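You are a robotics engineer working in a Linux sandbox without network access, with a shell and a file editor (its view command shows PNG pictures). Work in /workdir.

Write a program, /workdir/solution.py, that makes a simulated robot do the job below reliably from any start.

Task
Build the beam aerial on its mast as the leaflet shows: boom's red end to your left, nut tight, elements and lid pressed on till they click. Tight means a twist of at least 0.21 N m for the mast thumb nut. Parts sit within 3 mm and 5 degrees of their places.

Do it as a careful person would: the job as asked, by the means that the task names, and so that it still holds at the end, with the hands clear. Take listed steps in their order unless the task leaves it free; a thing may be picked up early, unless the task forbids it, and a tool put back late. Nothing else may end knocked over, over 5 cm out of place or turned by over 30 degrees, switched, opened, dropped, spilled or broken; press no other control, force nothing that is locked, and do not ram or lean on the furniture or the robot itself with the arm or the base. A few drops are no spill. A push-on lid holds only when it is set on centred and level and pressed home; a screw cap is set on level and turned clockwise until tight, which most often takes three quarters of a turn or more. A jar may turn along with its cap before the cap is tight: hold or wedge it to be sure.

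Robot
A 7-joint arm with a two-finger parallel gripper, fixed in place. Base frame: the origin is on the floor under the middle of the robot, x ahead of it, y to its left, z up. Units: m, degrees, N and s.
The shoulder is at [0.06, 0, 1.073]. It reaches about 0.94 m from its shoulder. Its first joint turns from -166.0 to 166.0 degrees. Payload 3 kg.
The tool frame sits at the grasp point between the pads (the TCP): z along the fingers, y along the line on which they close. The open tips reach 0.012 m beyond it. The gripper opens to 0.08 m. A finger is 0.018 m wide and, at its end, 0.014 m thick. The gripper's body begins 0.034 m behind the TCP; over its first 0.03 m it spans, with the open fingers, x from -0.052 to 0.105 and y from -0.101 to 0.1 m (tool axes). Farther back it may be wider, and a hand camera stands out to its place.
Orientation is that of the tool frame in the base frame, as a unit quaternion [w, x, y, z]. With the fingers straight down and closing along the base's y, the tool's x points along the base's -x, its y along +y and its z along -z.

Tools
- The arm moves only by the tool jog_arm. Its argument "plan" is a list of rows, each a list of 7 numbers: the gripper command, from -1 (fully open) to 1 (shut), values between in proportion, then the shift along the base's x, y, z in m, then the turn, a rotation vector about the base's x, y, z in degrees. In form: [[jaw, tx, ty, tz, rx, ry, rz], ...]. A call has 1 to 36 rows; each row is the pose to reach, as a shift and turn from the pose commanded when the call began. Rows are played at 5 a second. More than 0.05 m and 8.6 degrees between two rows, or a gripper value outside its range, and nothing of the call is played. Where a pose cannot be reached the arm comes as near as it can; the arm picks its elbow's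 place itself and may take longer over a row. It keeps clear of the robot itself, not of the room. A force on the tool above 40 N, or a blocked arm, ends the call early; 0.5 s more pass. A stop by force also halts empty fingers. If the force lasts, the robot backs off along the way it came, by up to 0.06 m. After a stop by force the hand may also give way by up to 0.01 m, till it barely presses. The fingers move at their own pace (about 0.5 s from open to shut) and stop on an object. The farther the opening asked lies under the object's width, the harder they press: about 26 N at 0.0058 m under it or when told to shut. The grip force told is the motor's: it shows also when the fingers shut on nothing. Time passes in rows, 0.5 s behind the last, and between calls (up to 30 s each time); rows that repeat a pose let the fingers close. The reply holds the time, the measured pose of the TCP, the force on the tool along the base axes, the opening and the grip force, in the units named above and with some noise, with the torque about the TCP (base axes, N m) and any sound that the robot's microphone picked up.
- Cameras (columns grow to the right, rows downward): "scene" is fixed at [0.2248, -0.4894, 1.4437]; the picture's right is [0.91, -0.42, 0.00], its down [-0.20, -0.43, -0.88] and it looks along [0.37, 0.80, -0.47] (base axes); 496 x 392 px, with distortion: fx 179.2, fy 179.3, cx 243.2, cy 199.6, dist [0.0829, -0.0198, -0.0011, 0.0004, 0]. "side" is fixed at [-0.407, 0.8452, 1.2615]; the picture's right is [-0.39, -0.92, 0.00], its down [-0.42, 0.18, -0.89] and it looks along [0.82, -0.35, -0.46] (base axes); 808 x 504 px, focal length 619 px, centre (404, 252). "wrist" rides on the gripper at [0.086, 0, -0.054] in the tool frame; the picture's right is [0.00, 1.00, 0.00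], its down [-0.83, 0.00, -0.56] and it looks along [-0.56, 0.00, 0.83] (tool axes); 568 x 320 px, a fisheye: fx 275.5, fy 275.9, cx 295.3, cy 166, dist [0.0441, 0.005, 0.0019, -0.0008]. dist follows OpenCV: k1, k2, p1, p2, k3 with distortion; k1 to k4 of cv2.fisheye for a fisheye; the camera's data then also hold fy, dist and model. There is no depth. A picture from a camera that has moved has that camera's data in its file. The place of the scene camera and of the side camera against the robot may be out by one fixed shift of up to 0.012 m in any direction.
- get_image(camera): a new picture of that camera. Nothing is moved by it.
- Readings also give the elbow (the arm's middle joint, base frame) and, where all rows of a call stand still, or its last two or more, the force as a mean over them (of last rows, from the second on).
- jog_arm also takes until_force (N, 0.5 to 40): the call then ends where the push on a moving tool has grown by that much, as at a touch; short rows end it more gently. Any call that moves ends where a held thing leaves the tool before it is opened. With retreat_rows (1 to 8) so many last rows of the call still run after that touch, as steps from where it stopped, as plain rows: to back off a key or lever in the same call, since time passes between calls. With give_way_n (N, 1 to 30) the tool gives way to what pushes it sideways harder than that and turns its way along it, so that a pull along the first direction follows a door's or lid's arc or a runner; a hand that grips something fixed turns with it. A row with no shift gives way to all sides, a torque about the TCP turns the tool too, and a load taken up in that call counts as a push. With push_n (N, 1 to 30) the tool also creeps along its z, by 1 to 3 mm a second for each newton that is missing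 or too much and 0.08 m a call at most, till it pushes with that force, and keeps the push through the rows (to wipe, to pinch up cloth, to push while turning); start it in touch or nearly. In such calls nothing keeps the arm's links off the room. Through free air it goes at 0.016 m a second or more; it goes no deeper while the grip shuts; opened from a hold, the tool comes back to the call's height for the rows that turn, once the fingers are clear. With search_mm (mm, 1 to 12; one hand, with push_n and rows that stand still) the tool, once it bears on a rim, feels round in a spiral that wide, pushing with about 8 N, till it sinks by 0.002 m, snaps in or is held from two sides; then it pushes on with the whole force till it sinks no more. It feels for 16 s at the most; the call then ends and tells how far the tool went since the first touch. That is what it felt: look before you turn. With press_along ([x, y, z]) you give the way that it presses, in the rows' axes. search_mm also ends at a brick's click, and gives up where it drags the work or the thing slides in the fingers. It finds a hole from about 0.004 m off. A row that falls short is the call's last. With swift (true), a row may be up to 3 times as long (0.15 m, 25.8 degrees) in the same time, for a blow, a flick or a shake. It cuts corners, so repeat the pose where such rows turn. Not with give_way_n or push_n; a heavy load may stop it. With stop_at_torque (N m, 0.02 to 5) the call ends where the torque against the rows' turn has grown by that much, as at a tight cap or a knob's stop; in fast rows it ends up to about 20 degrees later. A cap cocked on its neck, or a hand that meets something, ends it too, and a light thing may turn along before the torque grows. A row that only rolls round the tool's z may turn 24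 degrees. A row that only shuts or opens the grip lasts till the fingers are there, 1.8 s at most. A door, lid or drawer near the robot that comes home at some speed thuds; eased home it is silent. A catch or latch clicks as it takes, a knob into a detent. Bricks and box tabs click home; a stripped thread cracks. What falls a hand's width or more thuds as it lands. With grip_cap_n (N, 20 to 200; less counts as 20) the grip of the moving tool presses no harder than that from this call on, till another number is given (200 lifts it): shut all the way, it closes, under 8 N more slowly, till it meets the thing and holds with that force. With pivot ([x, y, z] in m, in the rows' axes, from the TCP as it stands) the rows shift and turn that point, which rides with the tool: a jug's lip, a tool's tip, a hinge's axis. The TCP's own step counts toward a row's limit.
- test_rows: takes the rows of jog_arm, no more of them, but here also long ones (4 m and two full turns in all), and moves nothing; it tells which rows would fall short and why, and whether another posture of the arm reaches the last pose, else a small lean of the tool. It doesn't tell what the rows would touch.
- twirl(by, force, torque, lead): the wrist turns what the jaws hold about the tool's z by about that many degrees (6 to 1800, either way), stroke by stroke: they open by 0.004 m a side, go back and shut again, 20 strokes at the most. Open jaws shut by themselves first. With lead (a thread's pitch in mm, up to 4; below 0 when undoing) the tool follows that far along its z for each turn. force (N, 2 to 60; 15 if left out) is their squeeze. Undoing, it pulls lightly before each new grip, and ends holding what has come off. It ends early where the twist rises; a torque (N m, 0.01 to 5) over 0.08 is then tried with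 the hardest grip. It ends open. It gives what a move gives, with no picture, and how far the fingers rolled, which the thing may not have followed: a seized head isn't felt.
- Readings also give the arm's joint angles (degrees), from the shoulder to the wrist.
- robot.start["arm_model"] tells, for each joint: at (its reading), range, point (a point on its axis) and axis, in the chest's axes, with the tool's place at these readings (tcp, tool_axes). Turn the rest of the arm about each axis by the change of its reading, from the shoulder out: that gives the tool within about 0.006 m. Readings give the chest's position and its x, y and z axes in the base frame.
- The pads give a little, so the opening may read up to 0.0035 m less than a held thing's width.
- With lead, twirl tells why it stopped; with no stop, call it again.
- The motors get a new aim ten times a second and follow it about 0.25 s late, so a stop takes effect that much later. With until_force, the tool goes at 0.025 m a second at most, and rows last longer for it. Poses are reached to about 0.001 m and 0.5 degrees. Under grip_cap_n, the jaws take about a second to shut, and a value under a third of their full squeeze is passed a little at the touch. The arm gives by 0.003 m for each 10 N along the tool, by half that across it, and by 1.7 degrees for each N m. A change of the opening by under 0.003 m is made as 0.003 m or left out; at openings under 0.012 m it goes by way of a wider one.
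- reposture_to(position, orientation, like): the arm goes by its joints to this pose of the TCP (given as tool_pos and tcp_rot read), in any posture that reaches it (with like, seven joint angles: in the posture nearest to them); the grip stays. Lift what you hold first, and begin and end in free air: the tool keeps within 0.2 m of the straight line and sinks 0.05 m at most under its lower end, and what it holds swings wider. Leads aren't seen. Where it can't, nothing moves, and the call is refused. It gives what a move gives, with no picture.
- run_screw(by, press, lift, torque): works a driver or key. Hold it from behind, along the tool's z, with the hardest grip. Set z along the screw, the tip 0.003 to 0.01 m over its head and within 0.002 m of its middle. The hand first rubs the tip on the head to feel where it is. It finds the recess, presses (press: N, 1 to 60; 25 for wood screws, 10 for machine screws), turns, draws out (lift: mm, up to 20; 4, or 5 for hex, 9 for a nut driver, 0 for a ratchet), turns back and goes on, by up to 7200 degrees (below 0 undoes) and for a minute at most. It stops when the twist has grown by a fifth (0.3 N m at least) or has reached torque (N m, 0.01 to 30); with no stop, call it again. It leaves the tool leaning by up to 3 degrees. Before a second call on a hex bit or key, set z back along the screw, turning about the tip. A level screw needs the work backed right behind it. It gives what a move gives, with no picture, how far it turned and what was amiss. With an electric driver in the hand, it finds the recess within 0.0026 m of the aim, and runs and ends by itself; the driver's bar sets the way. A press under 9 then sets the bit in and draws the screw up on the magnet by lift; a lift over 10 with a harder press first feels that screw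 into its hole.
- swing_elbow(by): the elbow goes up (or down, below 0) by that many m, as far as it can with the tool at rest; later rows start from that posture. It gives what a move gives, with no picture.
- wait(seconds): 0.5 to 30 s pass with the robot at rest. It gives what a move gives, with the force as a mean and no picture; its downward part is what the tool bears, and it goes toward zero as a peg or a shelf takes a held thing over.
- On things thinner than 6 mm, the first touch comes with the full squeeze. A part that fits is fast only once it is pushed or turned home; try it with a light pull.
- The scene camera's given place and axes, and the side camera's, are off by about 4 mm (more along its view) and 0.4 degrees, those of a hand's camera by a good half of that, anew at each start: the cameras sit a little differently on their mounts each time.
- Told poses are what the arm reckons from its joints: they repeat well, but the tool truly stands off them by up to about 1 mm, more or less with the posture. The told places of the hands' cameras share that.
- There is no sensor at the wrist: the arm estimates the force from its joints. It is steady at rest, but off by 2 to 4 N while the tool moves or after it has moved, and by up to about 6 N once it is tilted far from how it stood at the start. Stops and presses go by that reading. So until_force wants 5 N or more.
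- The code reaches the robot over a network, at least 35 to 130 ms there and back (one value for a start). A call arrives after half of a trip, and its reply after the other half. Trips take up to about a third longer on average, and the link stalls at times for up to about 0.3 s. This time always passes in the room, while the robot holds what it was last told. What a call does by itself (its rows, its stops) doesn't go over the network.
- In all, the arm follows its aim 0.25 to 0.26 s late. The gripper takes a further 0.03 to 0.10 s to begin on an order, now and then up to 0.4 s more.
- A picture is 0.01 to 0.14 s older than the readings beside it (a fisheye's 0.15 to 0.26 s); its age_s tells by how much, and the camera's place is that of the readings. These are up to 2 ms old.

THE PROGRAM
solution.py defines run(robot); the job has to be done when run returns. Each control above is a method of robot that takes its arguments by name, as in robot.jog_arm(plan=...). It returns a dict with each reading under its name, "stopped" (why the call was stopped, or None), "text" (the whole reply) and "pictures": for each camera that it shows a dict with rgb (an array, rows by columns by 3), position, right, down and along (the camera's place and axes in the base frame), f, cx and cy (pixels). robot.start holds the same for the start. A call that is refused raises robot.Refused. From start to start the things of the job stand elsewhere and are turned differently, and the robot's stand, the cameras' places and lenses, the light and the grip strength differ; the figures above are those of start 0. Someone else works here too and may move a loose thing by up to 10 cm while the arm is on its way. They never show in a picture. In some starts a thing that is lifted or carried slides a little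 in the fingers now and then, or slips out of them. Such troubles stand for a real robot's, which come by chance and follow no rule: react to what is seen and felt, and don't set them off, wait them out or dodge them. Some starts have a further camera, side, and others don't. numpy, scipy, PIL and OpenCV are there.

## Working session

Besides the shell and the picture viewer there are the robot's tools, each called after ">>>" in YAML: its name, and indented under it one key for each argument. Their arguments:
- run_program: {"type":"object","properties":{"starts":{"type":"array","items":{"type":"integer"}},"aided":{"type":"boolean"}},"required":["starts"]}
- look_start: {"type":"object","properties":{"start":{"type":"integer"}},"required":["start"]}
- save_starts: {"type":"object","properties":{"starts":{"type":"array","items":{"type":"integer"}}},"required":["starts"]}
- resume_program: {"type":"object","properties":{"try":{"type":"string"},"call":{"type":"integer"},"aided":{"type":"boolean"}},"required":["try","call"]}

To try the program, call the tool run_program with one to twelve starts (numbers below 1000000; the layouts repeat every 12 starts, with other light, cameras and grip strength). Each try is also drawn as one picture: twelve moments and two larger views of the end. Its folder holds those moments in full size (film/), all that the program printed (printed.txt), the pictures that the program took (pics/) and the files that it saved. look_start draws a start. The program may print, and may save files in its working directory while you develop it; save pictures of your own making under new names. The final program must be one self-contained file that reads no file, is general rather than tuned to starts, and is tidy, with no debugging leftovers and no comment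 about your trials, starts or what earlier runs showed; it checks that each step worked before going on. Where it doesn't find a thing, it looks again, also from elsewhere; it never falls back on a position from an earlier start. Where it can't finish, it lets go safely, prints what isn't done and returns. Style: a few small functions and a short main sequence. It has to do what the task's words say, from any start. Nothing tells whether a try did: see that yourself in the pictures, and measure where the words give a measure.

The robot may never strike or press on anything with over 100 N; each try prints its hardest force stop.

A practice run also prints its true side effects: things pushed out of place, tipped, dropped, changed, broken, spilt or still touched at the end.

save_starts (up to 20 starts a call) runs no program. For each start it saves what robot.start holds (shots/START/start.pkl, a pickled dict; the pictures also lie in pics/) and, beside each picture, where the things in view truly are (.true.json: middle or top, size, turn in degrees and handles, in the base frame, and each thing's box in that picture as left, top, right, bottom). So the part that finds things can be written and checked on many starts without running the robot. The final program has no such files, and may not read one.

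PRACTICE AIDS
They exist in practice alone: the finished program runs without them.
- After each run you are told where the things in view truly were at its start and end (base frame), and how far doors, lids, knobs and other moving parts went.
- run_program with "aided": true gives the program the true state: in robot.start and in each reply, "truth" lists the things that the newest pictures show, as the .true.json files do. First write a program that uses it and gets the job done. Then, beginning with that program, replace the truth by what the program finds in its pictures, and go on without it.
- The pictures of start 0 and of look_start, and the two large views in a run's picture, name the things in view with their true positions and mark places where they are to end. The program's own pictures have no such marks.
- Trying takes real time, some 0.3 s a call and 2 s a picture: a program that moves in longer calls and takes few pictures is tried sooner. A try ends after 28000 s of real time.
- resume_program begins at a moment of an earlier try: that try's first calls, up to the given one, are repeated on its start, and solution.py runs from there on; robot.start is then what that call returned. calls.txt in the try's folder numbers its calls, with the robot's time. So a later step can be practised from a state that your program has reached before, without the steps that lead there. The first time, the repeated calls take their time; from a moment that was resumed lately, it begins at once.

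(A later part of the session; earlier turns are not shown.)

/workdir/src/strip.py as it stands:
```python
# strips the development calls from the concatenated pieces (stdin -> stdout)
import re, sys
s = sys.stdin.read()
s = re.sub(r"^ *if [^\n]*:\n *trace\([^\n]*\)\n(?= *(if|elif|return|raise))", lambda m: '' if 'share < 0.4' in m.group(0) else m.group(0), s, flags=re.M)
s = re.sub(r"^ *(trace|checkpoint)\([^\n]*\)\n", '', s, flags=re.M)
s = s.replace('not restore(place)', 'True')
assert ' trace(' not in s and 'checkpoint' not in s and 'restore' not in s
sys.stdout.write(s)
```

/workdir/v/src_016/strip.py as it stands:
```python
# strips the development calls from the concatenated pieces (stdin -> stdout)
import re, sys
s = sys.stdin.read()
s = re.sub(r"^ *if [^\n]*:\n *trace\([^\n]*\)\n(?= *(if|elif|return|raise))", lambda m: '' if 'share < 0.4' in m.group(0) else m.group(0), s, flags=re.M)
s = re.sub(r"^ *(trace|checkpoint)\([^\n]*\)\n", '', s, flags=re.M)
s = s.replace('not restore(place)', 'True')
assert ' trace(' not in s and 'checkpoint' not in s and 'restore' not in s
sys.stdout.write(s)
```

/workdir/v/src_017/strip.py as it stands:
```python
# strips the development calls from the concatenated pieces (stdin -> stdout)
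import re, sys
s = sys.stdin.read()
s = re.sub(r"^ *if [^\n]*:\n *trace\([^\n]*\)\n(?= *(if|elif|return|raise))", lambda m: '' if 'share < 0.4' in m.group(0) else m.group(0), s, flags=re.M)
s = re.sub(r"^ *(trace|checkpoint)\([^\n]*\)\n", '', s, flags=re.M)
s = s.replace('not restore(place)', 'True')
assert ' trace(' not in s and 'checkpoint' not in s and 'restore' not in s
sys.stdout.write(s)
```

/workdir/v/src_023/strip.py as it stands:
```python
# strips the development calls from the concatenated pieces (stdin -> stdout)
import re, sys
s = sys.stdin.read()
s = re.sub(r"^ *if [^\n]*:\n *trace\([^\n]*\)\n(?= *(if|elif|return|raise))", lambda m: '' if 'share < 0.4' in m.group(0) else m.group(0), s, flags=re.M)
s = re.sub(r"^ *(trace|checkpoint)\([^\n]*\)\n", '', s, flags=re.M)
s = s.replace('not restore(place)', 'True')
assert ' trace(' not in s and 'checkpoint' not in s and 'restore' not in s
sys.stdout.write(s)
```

>>> run_program:
  starts: [48,49,50,53,54,55,56,57,58,59]
  aided: true

```text
start 48: the program ran to its end; ended at 1033 s after 487 calls; force stops 0; side effects: none; picture: runs/026_start48/film.png
truly, at the start (base frame, m): aerial boom middle [0.25, 0.528, 0.747], turned -45.0 degrees; mast thumb nut middle [0.513, 0.441, 0.747], turned -72.0 degrees; white reflector element middle [0.395, 0.514, 0.753], turned -51.0 degrees; black dipole element middle [0.266, 0.643, 0.757], turned -42.0 degrees; red director element middle [0.441, 0.353, 0.75], turned 104.0 degrees; orange director element middle [0.15, 0.743, 0.75], turned -179.0 degrees; yellow director element middle [0.341, 0.544, 0.753], turned -58.0 degrees; green director element middle [0.305, 0.778, 0.753], turned -53.0 degrees; blue director element middle [0.422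, 0.63, 0.753], turned -39.0 degrees; purple director element middle [0.328, 0.619, 0.753], turned -61.0 degrees; dipole lid middle [0.231, 0.841, 0.746], turned -154.0 degrees; swab tube middle [0.544, 0.262, 0.783], turned -35.0 degrees; flux jar middle [0.605, 0.322, 0.764], turned -35.0 degrees; alcohol bottle middle [0.665, 0.382, 0.789], turned -35.0 degrees
truly, at the end (base frame, m): aerial boom middle [0.425, 0.685, 0.807], turned -44.0 degrees; mast thumb nut middle [0.428, 0.682, 0.822], turned -164.0 degrees; white reflector element middle [0.3, 0.807, 0.817], turned -44.0 degrees; black dipole element middle [0.333, 0.775, 0.821], turned -44.0 degrees; red director element middle [0.366, 0.743, 0.817], turned 136.0 degrees; orange director element middle [0.397, 0.712, 0.817], turned -44.0 degrees; yellow director element middle [0.458, 0.653, 0.817], turned -44.0 degrees; green director element middle [0.491, 0.621, 0.817], turned 135.0 degrees; blue director element middle [0.524, 0.589, 0.817], turned -44.0 degrees; purple director element middle [0.557, 0.557, 0.817], turned -44.0 degrees; dipole lid middle [0.333, 0.775, 0.836], turned -44.0 degrees; beam aerial leaflet middle [0.582, 0.844, 0.873], turned -34.0 degrees; blue test plug middle [0.152, 0.879, 0.746], turned -45.0 degrees; blue test plug middle [0.115, 0.915, 0.746], turned -45.0 degrees; blue test lead middle [0.048, 0.812, 0.743]; black test plug middle [0.077, 0.953, 0.746], turned -45.0 degrees
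monkey dropped the nut; looking again
monkey dropped the black; looking again
monkey dropped the lid; looking again
The aerial is built.

start 49: the program ran to its end; ended at 1309 s after 615 calls; force stops 0; side effects: none; picture: runs/026_start49/film.png
truly, at the start (base frame, m): aerial boom middle [0.209, 0.469, 0.747], turned -47.0 degrees; mast thumb nut middle [0.511, 0.579, 0.747], turned -6.0 degrees; white reflector element middle [0.356, 0.478, 0.753], turned -56.0 degrees; black dipole element middle [0.251, 0.639, 0.757], turned -35.0 degrees; red director element middle [0.454, 0.343, 0.75], turned -169.0 degrees; orange director element middle [0.208, 0.738, 0.75], turned 50.0 degrees; yellow director element middle [0.346, 0.577, 0.753], turned -42.0 degrees; green director element middle [0.143, 0.653, 0.753], turned -35.0 degrees; blue director element middle [0.415, 0.43, 0.75], turned -38.0 degrees; purple director element middle [0.272, 0.581, 0.753], turned -46.0 degrees; dipole lid middle [0.314, 0.805, 0.746], turned -123.0 degrees; swab tube middle [0.509, 0.226, 0.783], turned -35.0 degrees; flux jar middle [0.569, 0.286, 0.764], turned -35.0 degrees; alcohol bottle middle [0.629, 0.346, 0.789], turned -35.0 degrees
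truly, at the end (base frame, m): aerial boom middle [0.39, 0.649, 0.807], turned -45.0 degrees; mast thumb nut middle [0.392, 0.647, 0.822], turned 124.0 degrees; white reflector element middle [0.267, 0.773, 0.817], turned -45.0 degrees; black dipole element middle [0.3, 0.74, 0.821], turned 135.0 degrees; red director element middle [0.332, 0.708, 0.817], turned -45.0 degrees; orange director element middle [0.363, 0.677, 0.817], turned 135.0 degrees; yellow director element middle [0.423, 0.617, 0.817], turned -44.0 degrees; green director element middle [0.455, 0.585, 0.817], turned -45.0 degrees; blue director element middle [0.488, 0.552, 0.817], turned -45.0 degrees; purple director element middle [0.52, 0.52, 0.817], turned -45.0 degrees; dipole lid middle [0.3, 0.74, 0.836], turned -45.0 degrees; beam aerial leaflet middle [0.563, 0.769, 0.873], turned -43.0 degrees; blue test plug middle [0.116, 0.843, 0.746], turned -45.0 degrees; blue test plug middle [0.08, 0.88, 0.746], turned -45.0 degrees; blue test lead middle [0.013, 0.777, 0.743]; black test plug middle [0.042, 0.917, 0.746], turned -45.0 degrees
the nut part is not where it was; looking again
monkey dropped the nut; looking again
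monkey dropped the black; looking again
monkey dropped the lid; looking again
The aerial is built.

start 50: the program ran to its end; ended at 1180 s after 580 calls; force stops 0; side effects: none; picture: runs/026_start50/film.png
truly, at the start (base frame, m): aerial boom middle [0.211, 0.464, 0.747], turned -43.0 degrees; mast thumb nut middle [0.589, 0.503, 0.747], turned -138.0 degrees; white reflector element middle [0.343, 0.484, 0.753], turned -49.0 degrees; black dipole element middle [0.244, 0.607, 0.757], turned -42.0 degrees; red director element middle [0.461, 0.324, 0.75], turned 53.0 degrees; orange director element middle [0.088, 0.728, 0.75], turned 13.0 degrees; yellow director element middle [0.363, 0.586, 0.753], turned -52.0 degrees; green director element middle [0.248, 0.735, 0.75], turned -13.0 degrees; blue director element middle [0.471, 0.437, 0.75], turned -148.0 degrees; purple director element middle [0.268, 0.56, 0.753], turned -52.0 degrees; dipole lid middle [0.154, 0.778, 0.746], turned -152.0 degrees; blue test lead middle [0.013, 0.777, 0.743]
truly, at the end (base frame, m): aerial boom middle [0.39, 0.649, 0.807], turned -45.0 degrees; mast thumb nut middle [0.392, 0.647, 0.822], turned -171.0 degrees; white reflector element middle [0.266, 0.772, 0.817], turned -45.0 degrees; black dipole element middle [0.299, 0.74, 0.821], turned 135.0 degrees; red director element middle [0.332, 0.707, 0.817], turned 135.0 degrees; orange director element middle [0.363, 0.676, 0.817], turned -45.0 degrees; yellow director element middle [0.422, 0.617, 0.817], turned 135.0 degrees; green director element middle [0.455, 0.585, 0.817], turned -45.0 degrees; blue director element middle [0.488, 0.552, 0.817], turned -45.0 degrees; purple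 director element middle [0.52, 0.52, 0.817], turned -45.0 degrees; dipole lid middle [0.299, 0.74, 0.836], turned -45.0 degrees; beam aerial leaflet middle [0.492, 0.791, 0.873], turned -29.0 degrees; blue test plug middle [0.116, 0.843, 0.746], turned -45.0 degrees; blue test plug middle [0.08, 0.88, 0.746], turned -45.0 degrees; blue test lead middle [0.013, 0.777, 0.743]; black test plug middle [0.042, 0.917, 0.746], turned -45.0 degrees
monkey dropped the nut; looking again
monkey dropped the black; looking again
monkey dropped the lid; looking again
The aerial is built.

start 53: the program ran to its end; ended at 1605 s after 766 calls; force stops 0; side effects: none; picture: runs/026_start53/film.png
truly, at the start (base frame, m): aerial boom middle [0.198, 0.483, 0.747], turned -43.0 degrees; mast thumb nut middle [0.567, 0.433, 0.747], turned 127.0 degrees; white reflector element middle [0.489, 0.57, 0.75], turned 54.0 degrees; black dipole element middle [0.233, 0.611, 0.757], turned -43.0 degrees; red director element middle [0.495, 0.377, 0.75], turned -177.0 degrees; orange director element middle [0.149, 0.785, 0.75], turned -81.0 degrees; yellow director element middle [0.37, 0.601, 0.753], turned -41.0 degrees; green director element middle [0.21, 0.656, 0.753], turned -47.0 degrees; blue director element middle [0.365, 0.44, 0.753], turned -59.0 degrees; purple director element middle [0.275, 0.516, 0.753], turned -70.0 degrees; dipole lid middle [0.303, 0.738, 0.746], turned -20.0 degrees
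truly, at the end (base frame, m): aerial boom middle [0.39, 0.65, 0.807], turned -45.0 degrees; mast thumb nut middle [0.392, 0.647, 0.822], turned 115.0 degrees; white reflector element middle [0.267, 0.773, 0.817], turned 135.0 degrees; black dipole element middle [0.299, 0.741, 0.821], turned -45.0 degrees; red director element middle [0.332, 0.708, 0.817], turned 135.0 degrees; orange director element middle [0.363, 0.677, 0.817], turned 135.0 degrees; yellow director element middle [0.422, 0.617, 0.817], turned -45.0 degrees; green director element middle [0.455, 0.585, 0.817], turned -45.0 degrees; blue director element middle [0.487, 0.552, 0.817], turned -45.0 degrees; purple director element middle [0.52, 0.52, 0.817], turned -45.0 degrees; dipole lid middle [0.299, 0.741, 0.836], turned -46.0 degrees; beam aerial leaflet middle [0.46, 0.846, 0.873], turned -46.0 degrees; blue test plug middle [0.116, 0.843, 0.746], turned -45.0 degrees; blue test plug middle [0.08, 0.88, 0.746], turned -45.0 degrees; blue test lead middle [0.013, 0.777, 0.743]; black test plug middle [0.042, 0.917, 0.746], turned -45.0 degrees
monkey dropped the nut; looking again
the nut part did not stay as it was set down; looking again
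the nut part is not where it was; looking again
the nut part did not go onto its seat; looking again
monkey dropped the black; looking again
monkey dropped the lid; looking again
The aerial is built.

start 54: the program ran to its end; ended at 1475 s after 620 calls; force stops 0; side effects: beam nut on the floor; picture: runs/026_start54/film.png
truly, at the start (base frame, m): aerial boom middle [0.398, 0.218, 0.747], turned -42.0 degrees; mast thumb nut middle [0.701, 0.306, 0.747], turned -24.0 degrees; white reflector element middle [0.576, 0.179, 0.753], turned -42.0 degrees; black dipole element middle [0.467, 0.349, 0.757], turned -41.0 degrees; red director element middle [0.801, 0.139, 0.75], turned 96.0 degrees; orange director element middle [0.317, 0.43, 0.75], turned -87.0 degrees; yellow director element middle [0.595, 0.3, 0.753], turned -34.0 degrees; green director element middle [0.412, 0.391, 0.753], turned -50.0 degrees; blue director element middle [0.619, 0.13, 0.753], turned -35.0 degrees; purple director element middle [0.487, 0.281, 0.75], turned 149.0 degrees; dipole lid middle [0.516, 0.622, 0.746], turned -148.0 degrees; blue test lead middle [0.225, 0.494, 0.743]; blue test plug middle [0.328, 0.56, 0.746], turned -45.0 degrees; blue test plug middle [0.292, 0.597, 0.746], turned -45.0 degrees; black test plug middle [0.254, 0.635, 0.746], turned -45.0 degrees; black test lead middle [0.151, 0.568, 0.743]
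truly, at the end (base frame, m): aerial boom middle [0.602, 0.367, 0.807], turned -46.0 degrees; mast thumb nut middle [0.391, -0.276, 0.013], turned -116.0 degrees; white reflector element middle [0.576, 0.179, 0.753], turned -42.0 degrees; black dipole element middle [0.467, 0.349, 0.757], turned -41.0 degrees; red director element middle [0.801, 0.139, 0.75], turned 96.0 degrees; orange director element middle [0.317, 0.43, 0.75], turned -87.0 degrees; yellow director element middle [0.52, 0.214, 0.753], turned 136.0 degrees; green director element middle [0.412, 0.391, 0.753], turned -50.0 degrees; blue director element middle [0.611, 0.145, 0.75], turned 151.0 degrees; purple director element middle [0.487, 0.281, 0.75], turned 149.0 degrees; dipole lid middle [0.516, 0.622, 0.746], turned -148.0 degrees; beam aerial leaflet middle [0.814, 0.461, 0.873], turned -61.0 degrees; blue test plug middle [0.328, 0.56, 0.746], turned -45.0 degrees; blue test plug middle [0.292, 0.597, 0.746], turned -45.0 degrees; blue test lead middle [0.225, 0.494, 0.743]
monkey dropped the nut; looking again
the nut part did not stay as it was set down; looking again
the part slipped out of the fingers; looking again
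the hand cannot get at the nut part; looking again
the hand cannot get at the nut part; looking again
the hand cannot get at the nut part; looking again
the hand cannot get at the nut part; looking again
the hand cannot get at the nut part; looking again
Not mounted: nut, white, black, red, orange, yellow, green, blue, purple, lid

start 55: the program ran to its end; ended at 3657 s after 1636 calls; force stops 1, the hardest at 40 N; side effects: none; picture: runs/026_start55/film.png
truly, at the start (base frame, m): aerial boom middle [0.408, 0.377, 0.747], turned 3.0 degrees; mast thumb nut middle [0.691, 0.569, 0.747], turned 174.0 degrees; white reflector element middle [0.521, 0.582, 0.753], turned 4.0 degrees; black dipole element middle [0.317, 0.479, 0.757], turned 5.0 degrees; red director element middle [0.666, 0.456, 0.75], turned -166.0 degrees; orange director element middle [0.187, 0.565, 0.75], turned 25.0 degrees; yellow director element middle [0.447, 0.532, 0.75], turned -7.0 degrees; green director element middle [0.248, 0.503, 0.753], turned -2.0 degrees; blue director element middle [0.576, 0.61, 0.753], turned -9.0 degrees; purple director element middle [0.385, 0.495, 0.753], turned -4.0 degrees; dipole lid middle [0.274, 0.75, 0.746], turned -39.0 degrees; blue test lead middle [0.06, 0.458, 0.743]; black test lead middle [-0.045, 0.458, 0.743]; blue test plug middle [0.034, 0.578, 0.746], turned 0.0 degrees; black test plug middle [-0.019, 0.578, 0.746], turned 0.0 degrees; blue test plug middle [0.086, 0.578, 0.746], turned 0.0 degrees
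truly, at the end (base frame, m): aerial boom middle [0.416, 0.635, 0.807], turned 0.0 degrees; mast thumb nut middle [0.42, 0.635, 0.822], turned 37.0 degrees; white reflector element middle [0.242, 0.634, 0.817], turned 0.0 degrees; black dipole element middle [0.288, 0.634, 0.821], turned -180.0 degrees; red director element middle [0.334, 0.634, 0.817], turned 0.0 degrees; orange director element middle [0.378, 0.634, 0.817], turned 180.0 degrees; yellow director element middle [0.462, 0.635, 0.817], turned 1.0 degrees; green director element middle [0.508, 0.635, 0.817], turned 0.0 degrees; blue director element middle [0.554, 0.635, 0.817], turned 0.0 degrees; purple director element middle [0.6, 0.635, 0.817], turned 0.0 degrees; dipole lid middle [0.566, 0.434, 0.746], turned 1.0 degrees; swab tube middle [0.8, 0.42, 0.783], turned 10.0 degrees; flux jar middle [0.8, 0.505, 0.764], turned 10.0 degrees; alcohol bottle middle [0.8, 0.59, 0.789], turned 10.0 degrees; beam aerial leaflet middle [0.551, 0.823, 0.873], turned -2.0 degrees
the yellow part has been moved; looking again
monkey dropped the nut; looking again
monkey dropped the black; looking again
the black part did not go onto its seat; looking again
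the black part did not go onto its seat; looking again
the black part did not go onto its seat; looking again
the black part did not go onto its seat; looking again
monkey dropped the lid; looking again
the fingers missed the lid part; looking again
the lid part did not go onto its seat; looking again
the fingers missed the lid part; looking again
the lid part did not go onto its seat; looking again
the fingers missed the lid part; looking again
the fingers missed the lid part; looking again
the lid part did not go onto its seat; looking again
Not mounted: lid

start 56: the program ran to its end; ended at 1635 s after 849 calls; force stops 0; side effects: none; picture: runs/026_start56/film.png
truly, at the start (base frame, m): aerial boom middle [0.476, 0.293, 0.747], turned -89.0 degrees; mast thumb nut middle [0.767, 0.025, 0.747], turned 46.0 degrees; white reflector element middle [0.63, 0.15, 0.75], turned 83.0 degrees; black dipole element middle [0.619, 0.319, 0.757], turned -93.0 degrees; red director element middle [0.508, -0.006, 0.75], turned 161.0 degrees; orange director element middle [0.665, 0.459, 0.75], turned -46.0 degrees; yellow director element middle [0.555, 0.242, 0.753], turned -99.0 degrees; green director element middle [0.554, 0.397, 0.753], turned -95.0 degrees; blue director element middle [0.642, 0.072, 0.75], turned 85.0 degrees; purple director element middle [0.666, 0.257, 0.75], turned 104.0 degrees; dipole lid middle [0.808, 0.46, 0.746], turned 110.0 degrees
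truly, at the end (base frame, m): aerial boom middle [0.735, 0.233, 0.807], turned -89.0 degrees; mast thumb nut middle [0.735, 0.23, 0.822], turned 1.0 degrees; white reflector element middle [0.732, 0.408, 0.817], turned -89.0 degrees; black dipole element middle [0.733, 0.362, 0.821], turned -89.0 degrees; red director element middle [0.734, 0.316, 0.817], turned 91.0 degrees; orange director element middle [0.734, 0.272, 0.817], turned -89.0 degrees; yellow director element middle [0.736, 0.188, 0.817], turned -89.0 degrees; green director element middle [0.736, 0.142, 0.817], turned -89.0 degrees; blue director element middle [0.737, 0.096, 0.817], turned -89.0 degrees; purple director element middle [0.738, 0.05, 0.817], turned -89.0 degrees; dipole lid middle [0.733, 0.362, 0.836], turned -89.0 degrees; beam aerial leaflet middle [0.927, 0.19, 0.873], turned -92.0 degrees; blue test plug middle [0.678, 0.564, 0.746], turned -90.0 degrees; blue test plug middle [0.678, 0.616, 0.746], turned -90.0 degrees; blue test lead middle [0.558, 0.59, 0.743]; black test plug middle [0.678, 0.669, 0.746], turned -90.0 degrees
monkey dropped the nut; looking again
monkey dropped the black; looking again
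monkey dropped the lid; looking again
the fingers missed the lid part; looking again
the fingers missed the lid part; looking again
the fingers missed the lid part; looking again
The aerial is built.

start 57: the program ran to its end; ended at 1388 s after 713 calls; force stops 0; side effects: none; picture: runs/026_start57/film.png
truly, at the start (base frame, m): aerial boom middle [0.282, 0.437, 0.747], turned -44.0 degrees; mast thumb nut middle [0.483, 0.43, 0.747], turned 135.0 degrees; white reflector element middle [0.468, 0.533, 0.753], turned -43.0 degrees; black dipole element middle [0.339, 0.744, 0.757], turned -35.0 degrees; red director element middle [0.54, 0.355, 0.75], turned -147.0 degrees; orange director element middle [0.131, 0.681, 0.75], turned -88.0 degrees; yellow director element middle [0.273, 0.604, 0.753], turned -50.0 degrees; green director element middle [0.207, 0.626, 0.753], turned -35.0 degrees; blue director element middle [0.54, 0.514, 0.753], turned -66.0 degrees; purple director element middle [0.374, 0.549, 0.75], turned -47.0 degrees; dipole lid middle [0.294, 0.817, 0.746], turned -56.0 degrees; swab tube middle [0.58, 0.226, 0.783], turned -35.0 degrees; flux jar middle [0.64, 0.286, 0.764], turned -35.0 degrees
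truly, at the end (base frame, m): aerial boom middle [0.461, 0.649, 0.807], turned -45.0 degrees; mast thumb nut middle [0.477, 0.426, 0.747], turned -118.0 degrees; white reflector element middle [0.458, 0.512, 0.753], turned -16.0 degrees; black dipole element middle [0.393, 0.428, 0.757], turned 14.0 degrees; red director element middle [0.487, 0.35, 0.75], turned 134.0 degrees; orange director element middle [0.131, 0.681, 0.75], turned -88.0 degrees; yellow director element middle [0.273, 0.604, 0.753], turned -50.0 degrees; green director element middle [0.207, 0.626, 0.753], turned -35.0 degrees; blue director element middle [0.563, 0.424, 0.753], turned -136.0 degrees; purple director element middle [0.374, 0.549, 0.75], turned -47.0 degrees; dipole lid middle [0.289, 0.535, 0.746], turned 134.0 degrees; beam aerial leaflet middle [0.585, 0.758, 0.873], turned -47.0 degrees; alcohol bottle middle [0.7, 0.346, 0.789], turned -35.0 degrees; flux jar middle [0.64, 0.286, 0.764], turned -35.0 degrees; swab tube middle [0.58, 0.226, 0.783], turned -35.0 degrees
monkey dropped the nut; looking again
the hand cannot get at the nut part; looking again
the hand cannot get at the nut part; looking again
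the hand cannot get at the nut part; looking again
the hand cannot get at the nut part; looking again
the hand cannot get at the nut part; looking again
the hand cannot get at the nut part; looking again
the hand cannot get at the nut part; looking again
Not mounted: nut, white, black, red, orange, yellow, green, blue, purple, lid

start 58: the program ran to its end; ended at 2060 s after 981 calls; force stops 0; side effects: none; picture: runs/026_start58/film.png
truly, at the start (base frame, m): aerial boom middle [0.217, 0.465, 0.747], turned -44.0 degrees; mast thumb nut middle [0.593, 0.543, 0.747], turned 164.0 degrees; white reflector element middle [0.441, 0.54, 0.75], turned 32.0 degrees; black dipole element middle [0.233, 0.624, 0.757], turned -47.0 degrees; red director element middle [0.498, 0.414, 0.75], turned -42.0 degrees; orange director element middle [0.179, 0.725, 0.75], turned 128.0 degrees; yellow director element middle [0.346, 0.622, 0.75], turned 6.0 degrees; green director element middle [0.193, 0.658, 0.753], turned -50.0 degrees; blue director element middle [0.384, 0.431, 0.753], turned -45.0 degrees; purple director element middle [0.286, 0.54, 0.753], turned -23.0 degrees; dipole lid middle [0.291, 0.798, 0.746], turned 70.0 degrees; blue test lead middle [0.013, 0.777, 0.743]
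truly, at the end (base frame, m): aerial boom middle [0.39, 0.649, 0.807], turned -45.0 degrees; mast thumb nut middle [0.392, 0.647, 0.822], turned 112.0 degrees; white reflector element middle [0.267, 0.772, 0.817], turned -45.0 degrees; black dipole element middle [0.299, 0.74, 0.821], turned -45.0 degrees; red director element middle [0.332, 0.707, 0.817], turned 135.0 degrees; orange director element middle [0.363, 0.676, 0.817], turned 135.0 degrees; yellow director element middle [0.422, 0.617, 0.817], turned 135.0 degrees; green director element middle [0.455, 0.584, 0.817], turned -45.0 degrees; blue director element middle [0.487, 0.552, 0.817], turned -45.0 degrees; purple director element middle [0.52, 0.519, 0.817], turned -45.0 degrees; dipole lid middle [0.299, 0.74, 0.836], turned 134.0 degrees; blue test plug middle [0.116, 0.843, 0.746], turned -45.0 degrees; blue test plug middle [0.08, 0.88, 0.746], turned -45.0 degrees; beam aerial leaflet middle [0.63, 0.733, 0.873], turned -38.0 degrees; blue test lead middle [0.013, 0.777, 0.743]; black test plug middle [0.042, 0.917, 0.746], turned -45.0 degrees
monkey dropped the nut; looking again
the nut part has shifted in the fingers; looking again
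the nut fell off the stud; looking again
monkey dropped the black; looking again
monkey dropped the lid; looking again
the lid part did not go onto its seat; looking again
The aerial is built.

start 59: the program ran to its end; ended at 1505 s after 721 calls; force stops 0; side effects: none; picture: runs/026_start59/film.png
truly, at the start (base frame, m): aerial boom middle [0.3, 0.393, 0.747], turned -45.0 degrees; mast thumb nut middle [0.691, 0.368, 0.747], turned 30.0 degrees; white reflector element middle [0.459, 0.372, 0.753], turned -49.0 degrees; black dipole element middle [0.363, 0.53, 0.757], turned -55.0 degrees; red director element middle [0.547, 0.278, 0.753], turned -67.0 degrees; orange director element middle [0.222, 0.62, 0.75], turned 100.0 degrees; yellow director element middle [0.417, 0.393, 0.753], turned -44.0 degrees; green director element middle [0.293, 0.552, 0.75], turned 140.0 degrees; blue director element middle [0.512, 0.335, 0.75], turned -56.0 degrees; purple director element middle [0.446, 0.515, 0.753], turned -40.0 degrees; dipole lid middle [0.356, 0.62, 0.746], turned -158.0 degrees; swab tube middle [0.615, 0.12, 0.783], turned -35.0 degrees; flux jar middle [0.675, 0.18, 0.764], turned -35.0 degrees; alcohol bottle middle [0.735, 0.24, 0.789], turned -35.0 degrees
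truly, at the end (base frame, m): aerial boom middle [0.496, 0.543, 0.807], turned -44.0 degrees; mast thumb nut middle [0.499, 0.541, 0.822], turned 172.0 degrees; white reflector element middle [0.371, 0.664, 0.817], turned -44.0 degrees; black dipole element middle [0.404, 0.632, 0.821], turned -44.0 degrees; red director element middle [0.437, 0.6, 0.817], turned -44.0 degrees; orange director element middle [0.469, 0.57, 0.817], turned -44.0 degrees; yellow director element middle [0.529, 0.512, 0.817], turned -44.0 degrees; green director element middle [0.562, 0.48, 0.817], turned 136.0 degrees; blue director element middle [0.595, 0.448, 0.817], turned -44.0 degrees; purple director element middle [0.628, 0.416, 0.817], turned 136.0 degrees; dipole lid middle [0.404, 0.632, 0.836], turned 136.0 degrees; beam aerial leaflet middle [0.6, 0.676, 0.873], turned -28.0 degrees; blue test plug middle [0.222, 0.737, 0.746], turned -45.0 degrees; blue test plug middle [0.186, 0.774, 0.746], turned -45.0 degrees; blue test lead middle [0.119, 0.67, 0.743]; black test plug middle [0.148, 0.811, 0.746], turned -45.0 degrees
monkey dropped the nut; looking again
monkey dropped the black; looking again
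monkey dropped the lid; looking again
the lid part did not go onto its seat; looking again
the lid part did not stay as it was set down; looking again
The aerial is built.
```

```bash
cd /workdir && ls && ls src runs && cat build.sh && wc -l src/*.py
```

```text
__pycache__
build.sh
pics
resume.sh
runs
shots
solution.py
src
start0
v
runs:
002_start10
003_start0
004_start6
005_start6
006_start6
007_start6
009_start0
009_start1
009_start10
009_start11
009_start2
009_start3
009_start4
009_start5
009_start6
009_start7
009_start8
009_start9
010_start11
010_start4
011_start11
012_start11
013_start11
014_start11
015_start0
015_start1
015_start2
015_start3
015_start4
015_start5
016_start0
016_start3
016_start4
016_start5
016_start7
016_start8
017_start10
017_start13
017_start14
017_start16
017_start20
017_start23
017_start6
017_start9
018_start13
019_start0
019_start6
020_start14
021_start4
022_start24
022_start25
022_start26
022_start27
022_start28
022_start29
022_start30
022_start31
022_start32
022_start33
022_start34
022_start35
023_start36
023_start37
023_start38
023_start39
023_start40
023_start41
023_start42
023_start43
023_start44
023_start45
023_start46
023_start47
024_start48
024_start49
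024_start50
024_start51
024_start52
024_start53
024_start54
024_start55
025_start16
025_start39
025_start45
025_start51
026_start48
026_start49
026_start50
026_start53
026_start54
026_start55
026_start56
026_start57
026_start58
026_start59

src:
10_geometry.py
20_pictures.py
30_models.py
40_fit.py
45_find.py
50_arm.py
55_plan.py
57_moves.py
60_look.py
70_job.py
dev_tail.py
dimmodels.py
dims2.py
exp_base.py
fitdims.py
geo.py
lab.py
replay.py
sheet.py
strip.py
x_boomlift.py
x_monkey.py
x_survey.py
#!/bin/bash
# build.sh [final] [extra files]: concatenates src/NN_*.py into solution.py; without "final" the recorder is appended
cd /workdir
if [ "$1" = final ]; then cat src/[0-9][0-9]_*.py | python3 src/strip.py > solution.py; else cat src/[0-9][0-9]_*.py "$@" src/dev_tail.py > solution.py; fi
python3 -m py_compile solution.py && wc -l solution.py
  215 src/10_geometry.py
  119 src/20_pictures.py
  127 src/30_models.py
  104 src/40_fit.py
  115 src/45_find.py
   95 src/50_arm.py
  161 src/55_plan.py
  132 src/57_moves.py
  167 src/60_look.py
  185 src/70_job.py
   39 src/dev_tail.py
   17 src/dimmodels.py
   54 src/dims2.py
   34 src/exp_base.py
   86 src/fitdims.py
   38 src/geo.py
   55 src/lab.py
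   23 src/replay.py
   11 src/sheet.py
    8 src/strip.py
   21 src/x_boomlift.py
   29 src/x_monkey.py
   18 src/x_survey.py
 1853 total
```

```bash
cd /workdir && cat src/70_job.py
```

```text
# ---------------------------------------------------------------- taking and setting down

TOUCH = 7


def take(place, move):
    """Go to the thing, look at it once more, grip it and lift it."""
    arm, thing, grip = place.arm, move.thing, move.grip
    planned, arm.opening, place.retreat = thing.pose, move.pick.opening, move.pick.empty[-1]
    thing.tries.append(planned @ grip.aim)
    place.travel(pose(place.retreat) @ planned @ grip.aim)
    view = place.picture()
    if not place.refit(thing, view) or gap(planned, thing.pose)[0] > 6 * MM:
        raise Trouble(f'the {thing.name} part is not where it was')
    place.check_neighbours(thing, thing.pose, view)
    tool = thing.pose @ grip.aim
    arm.move(*[tool @ shift(z=-25 * MM)] * 2, step=0.015)
    if not any(arm.move(tool, step=0.005, until_force=TOUCH + 2) or gap(arm.tool, tool)[0] < 2 * MM for _ in range(2)):
        raise Trouble(f'the hand met something on its way to the {thing.name} part')
    arm.set_jaws(0.0)
    trace('grip', thing.name, arm.reply['width'] - grip.width, arm.reply['finger_force'], inverse(tool) @ arm.tool)
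    if not grip.width - 3.5 * MM < arm.reply['width'] < grip.span + 1.5 * MM:
        arm.opening = move.pick.opening
        raise Trouble(f'the fingers missed the {thing.name} part')
    x, _, z = apply(inverse(arm.tool), tool[:3, 3])
    has_turned = arm.reply['width'] < grip.width + 1.5 * MM
    thing.pose = arm.tool @ shift(x, 0, z) @ inverse(grip.tool if has_turned else grip.aim)
    place.refit(thing, place.picture())
    place.held, place.load = thing, inverse(arm.tool) @ thing.pose
    place.lift = [pose(way) @ arm.tool for way in (np.zeros(3), *move.pick.loaded)]
    if not arm.move(*place.lift[1:], step=0.012):
        place.held = None
        raise Trouble(f'the {thing.name} part was caught on something')


def let_go(place, opening, way):
    place.items()
    place.held = None
    place.arm.set_jaws(opening)
    place.arm.move(pose(way) @ place.arm.tool, step=0.015)


def put(place, goal):
    """Lower the held thing onto the table, or as near to it as the hand can go."""
    tool = goal @ inverse(place.load)
    tool = shift(z=max(0, TABLE + 1 * MM - lowest(tool, place.arm.reply['width']))) @ tool
    place.arm.move(*[shift(z=25 * MM) @ tool] * 2, step=0.012)
    place.arm.move(shift(z=-1 * MM) @ tool, step=0.004, until_force=TOUCH)
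    trace('down', place.held.name, place.arm.stopped is not None, pose(place.arm.tool[:3, 3] - tool[:3, 3]))


def set_down(place, move):
    goal = move.goal @ move.grip.tool @ place.load if move.grip.is_rough else move.goal
    move.thing.times_moved += 1
    place.travel(shift(z=STANDOFF) @ goal @ inverse(place.load))
    view = place.picture()
    place.check_neighbours(move.thing, move.goal, view)
    if not move.grip.is_rough:
        place.refit_load(view)
    put(place, goal)
    let_go(place, max(move.place.opening, place.arm.reply['width'] + 6 * MM), move.place.empty[-1])
    move.thing.pose = goal
    if not place.refit(move.thing, place.picture()):
        raise Trouble(f'the {move.thing.name} part did not stay as it was set down')


def get_clear(place):
    """After a trouble: lay what is still held back where it came from, and take the hand away."""
    arm = place.arm
    if place.held and arm.reply['width'] > 1 * MM:
        with contextlib.suppress(Trouble, arm.robot.Refused):
            arm.move(shift(z=STANDOFF) @ arm.tool, step=0.005, until_force=15)
            place.travel(place.lift[-1])
            arm.move(*place.lift[-2::-1], step=0.005, until_force=TOUCH)
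    with contextlib.suppress(Trouble, arm.robot.Refused):
        let_go(place, max(arm.opening, arm.reply['width'] + 4 * MM), place.retreat)
    place.retreat = 0.02 * UP


# ---------------------------------------------------------------- mounting

def fit_on(place, move, hover, force, is_home):
    """Line the held part up over its seat by sight, lower it, and feel it in; three tries.

    is_home tells from the part's height over its seat whether it went in.
    """
    arm, thing = place.arm, move.thing
    about = inverse(thing.seat) @ move.goal
    place.travel(shift(z=STANDOFF) @ move.goal @ inverse(place.load))
    for _ in range(3):
        for _ in range(2):
            view = place.picture()
            place.refit_load(view)
            place.refit(thing.host, view)
            arm.move(*[shift(z=hover) @ thing.seat @ about @ inverse(place.load)] * 2, step=0.01)
        seat = thing.seat @ about
        arm.move(seat @ inverse(place.load), step=0.002, until_force=TOUCH)
        trace('touch', thing.name, (arm.tool @ place.load - seat)[2, 3])
        for is_last in (False, True):
            arm.jog(*[STILL] * 5, push_n=force, search_mm=4, press_along=[0, 0, -1])
            along, _, height = apply(inverse(seat), (arm.tool @ place.load)[:3, 3])
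            trace('search', thing.name, height, along, np.array(arm.reply.get('the tool went since the first touch', 0)) * 1e3, arm.reply.get('heard'), (arm.stopped or '')[17:50])
            if is_home(height):
                return seat
            if not is_last:
                arm.move(pose(-along * seat[:3, 0]) @ arm.tool, step=0.001, until_force=12)
        if not arm.move(shift(z=hover + 2 * MM - height) @ arm.tool, step=0.003, until_force=15):
            break
    raise Trouble(f'the {thing.name} part did not go onto its seat')


def mount_boom(place, move):
    return fit_on(place, move, 30 * MM, 10, lambda height: height < 3 * MM)


def mount_nut(place, move):
    """Set the nut on the stud's thread, run it down, and pull it tight."""
    arm = place.arm
    seat = fit_on(place, move, 15 * MM, 10, lambda height: 1 * MM < height < 9 * MM)
    grip_point, place.held = (seat @ inverse(place.load))[:3, 3], None

    def twirl(by, torque):
        arm.note(arm.robot.twirl(by=by, force=20, torque=torque, lead=1.0))
        arm.opening = max(arm.reply['width'], move.place.opening)
        trace('twirl', torque, arm.reply['fingers rolled'], arm.stopped, pose(arm.tool[:3, 3] - grip_point))
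        if 'nothing' in (arm.stopped or ''):
            raise Trouble('the nut fell off the stud')
        return 'torque' in (arm.stopped or '')

    for _ in range(12):
        is_down = twirl(540, 0.12)
        arm.move(shift(z=grip_point[2] + 4 * MM - arm.tool[2, 3]) @ arm.tool, step=0.003)
        if is_down and any(twirl(60, torque) for torque in (0.3, 0.26, 0.22)):
            return seat
    raise Trouble('the nut did not come tight')


def press_on(place, move):
    clicks = place.arm.clicks
    return fit_on(place, move, 14 * MM, 25, lambda _: place.arm.clicks > clicks)


def carry_out(place, move):
    take(place, move)
    if not move.mounts:
        return set_down(place, move)
    seat = {'boom': mount_boom, 'nut': mount_nut}.get(move.thing.name, press_on)(place, move)
    move.thing.is_loose = False
    let_go(place, max(move.place.opening, place.arm.opening), move.place.empty[-1])
    move.thing.pose = seat


# ---------------------------------------------------------------- the job

def build(place):
    """Mount part after part. After a trouble, get clear and look again; eight troubles with one part end the job."""
    troubles, must_look = collections.Counter(), not restore(place)
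    while todo := place.planner.todo:
        try:
            if must_look:
                place.survey(is_thorough=troubles[todo[0]] % 3 == 2)
            checkpoint(place)
            move = place.planner.next_move()
            trace('move', move)
            carry_out(place, move)
            place.is_fresh = must_look = False
        except (Trouble, place.arm.robot.Refused) as trouble:
            print(f'{trouble}; looking again')
            trace('TROUBLE', trouble)
            get_clear(place)
            troubles[todo[0]] += 1
            must_look = True
            if troubles[todo[0]] == 8:
                return


def run(robot):
    place = Workplace(robot)
    build(place)
    with contextlib.suppress(Trouble, robot.Refused):
        place.arm.move(within_reach(shift(z=0.08) @ place.arm.tool))
    left = [thing.name for thing in place.planner.todo]
    print('Not mounted: ' + ', '.join(left) if left else 'The aerial is built.')
```

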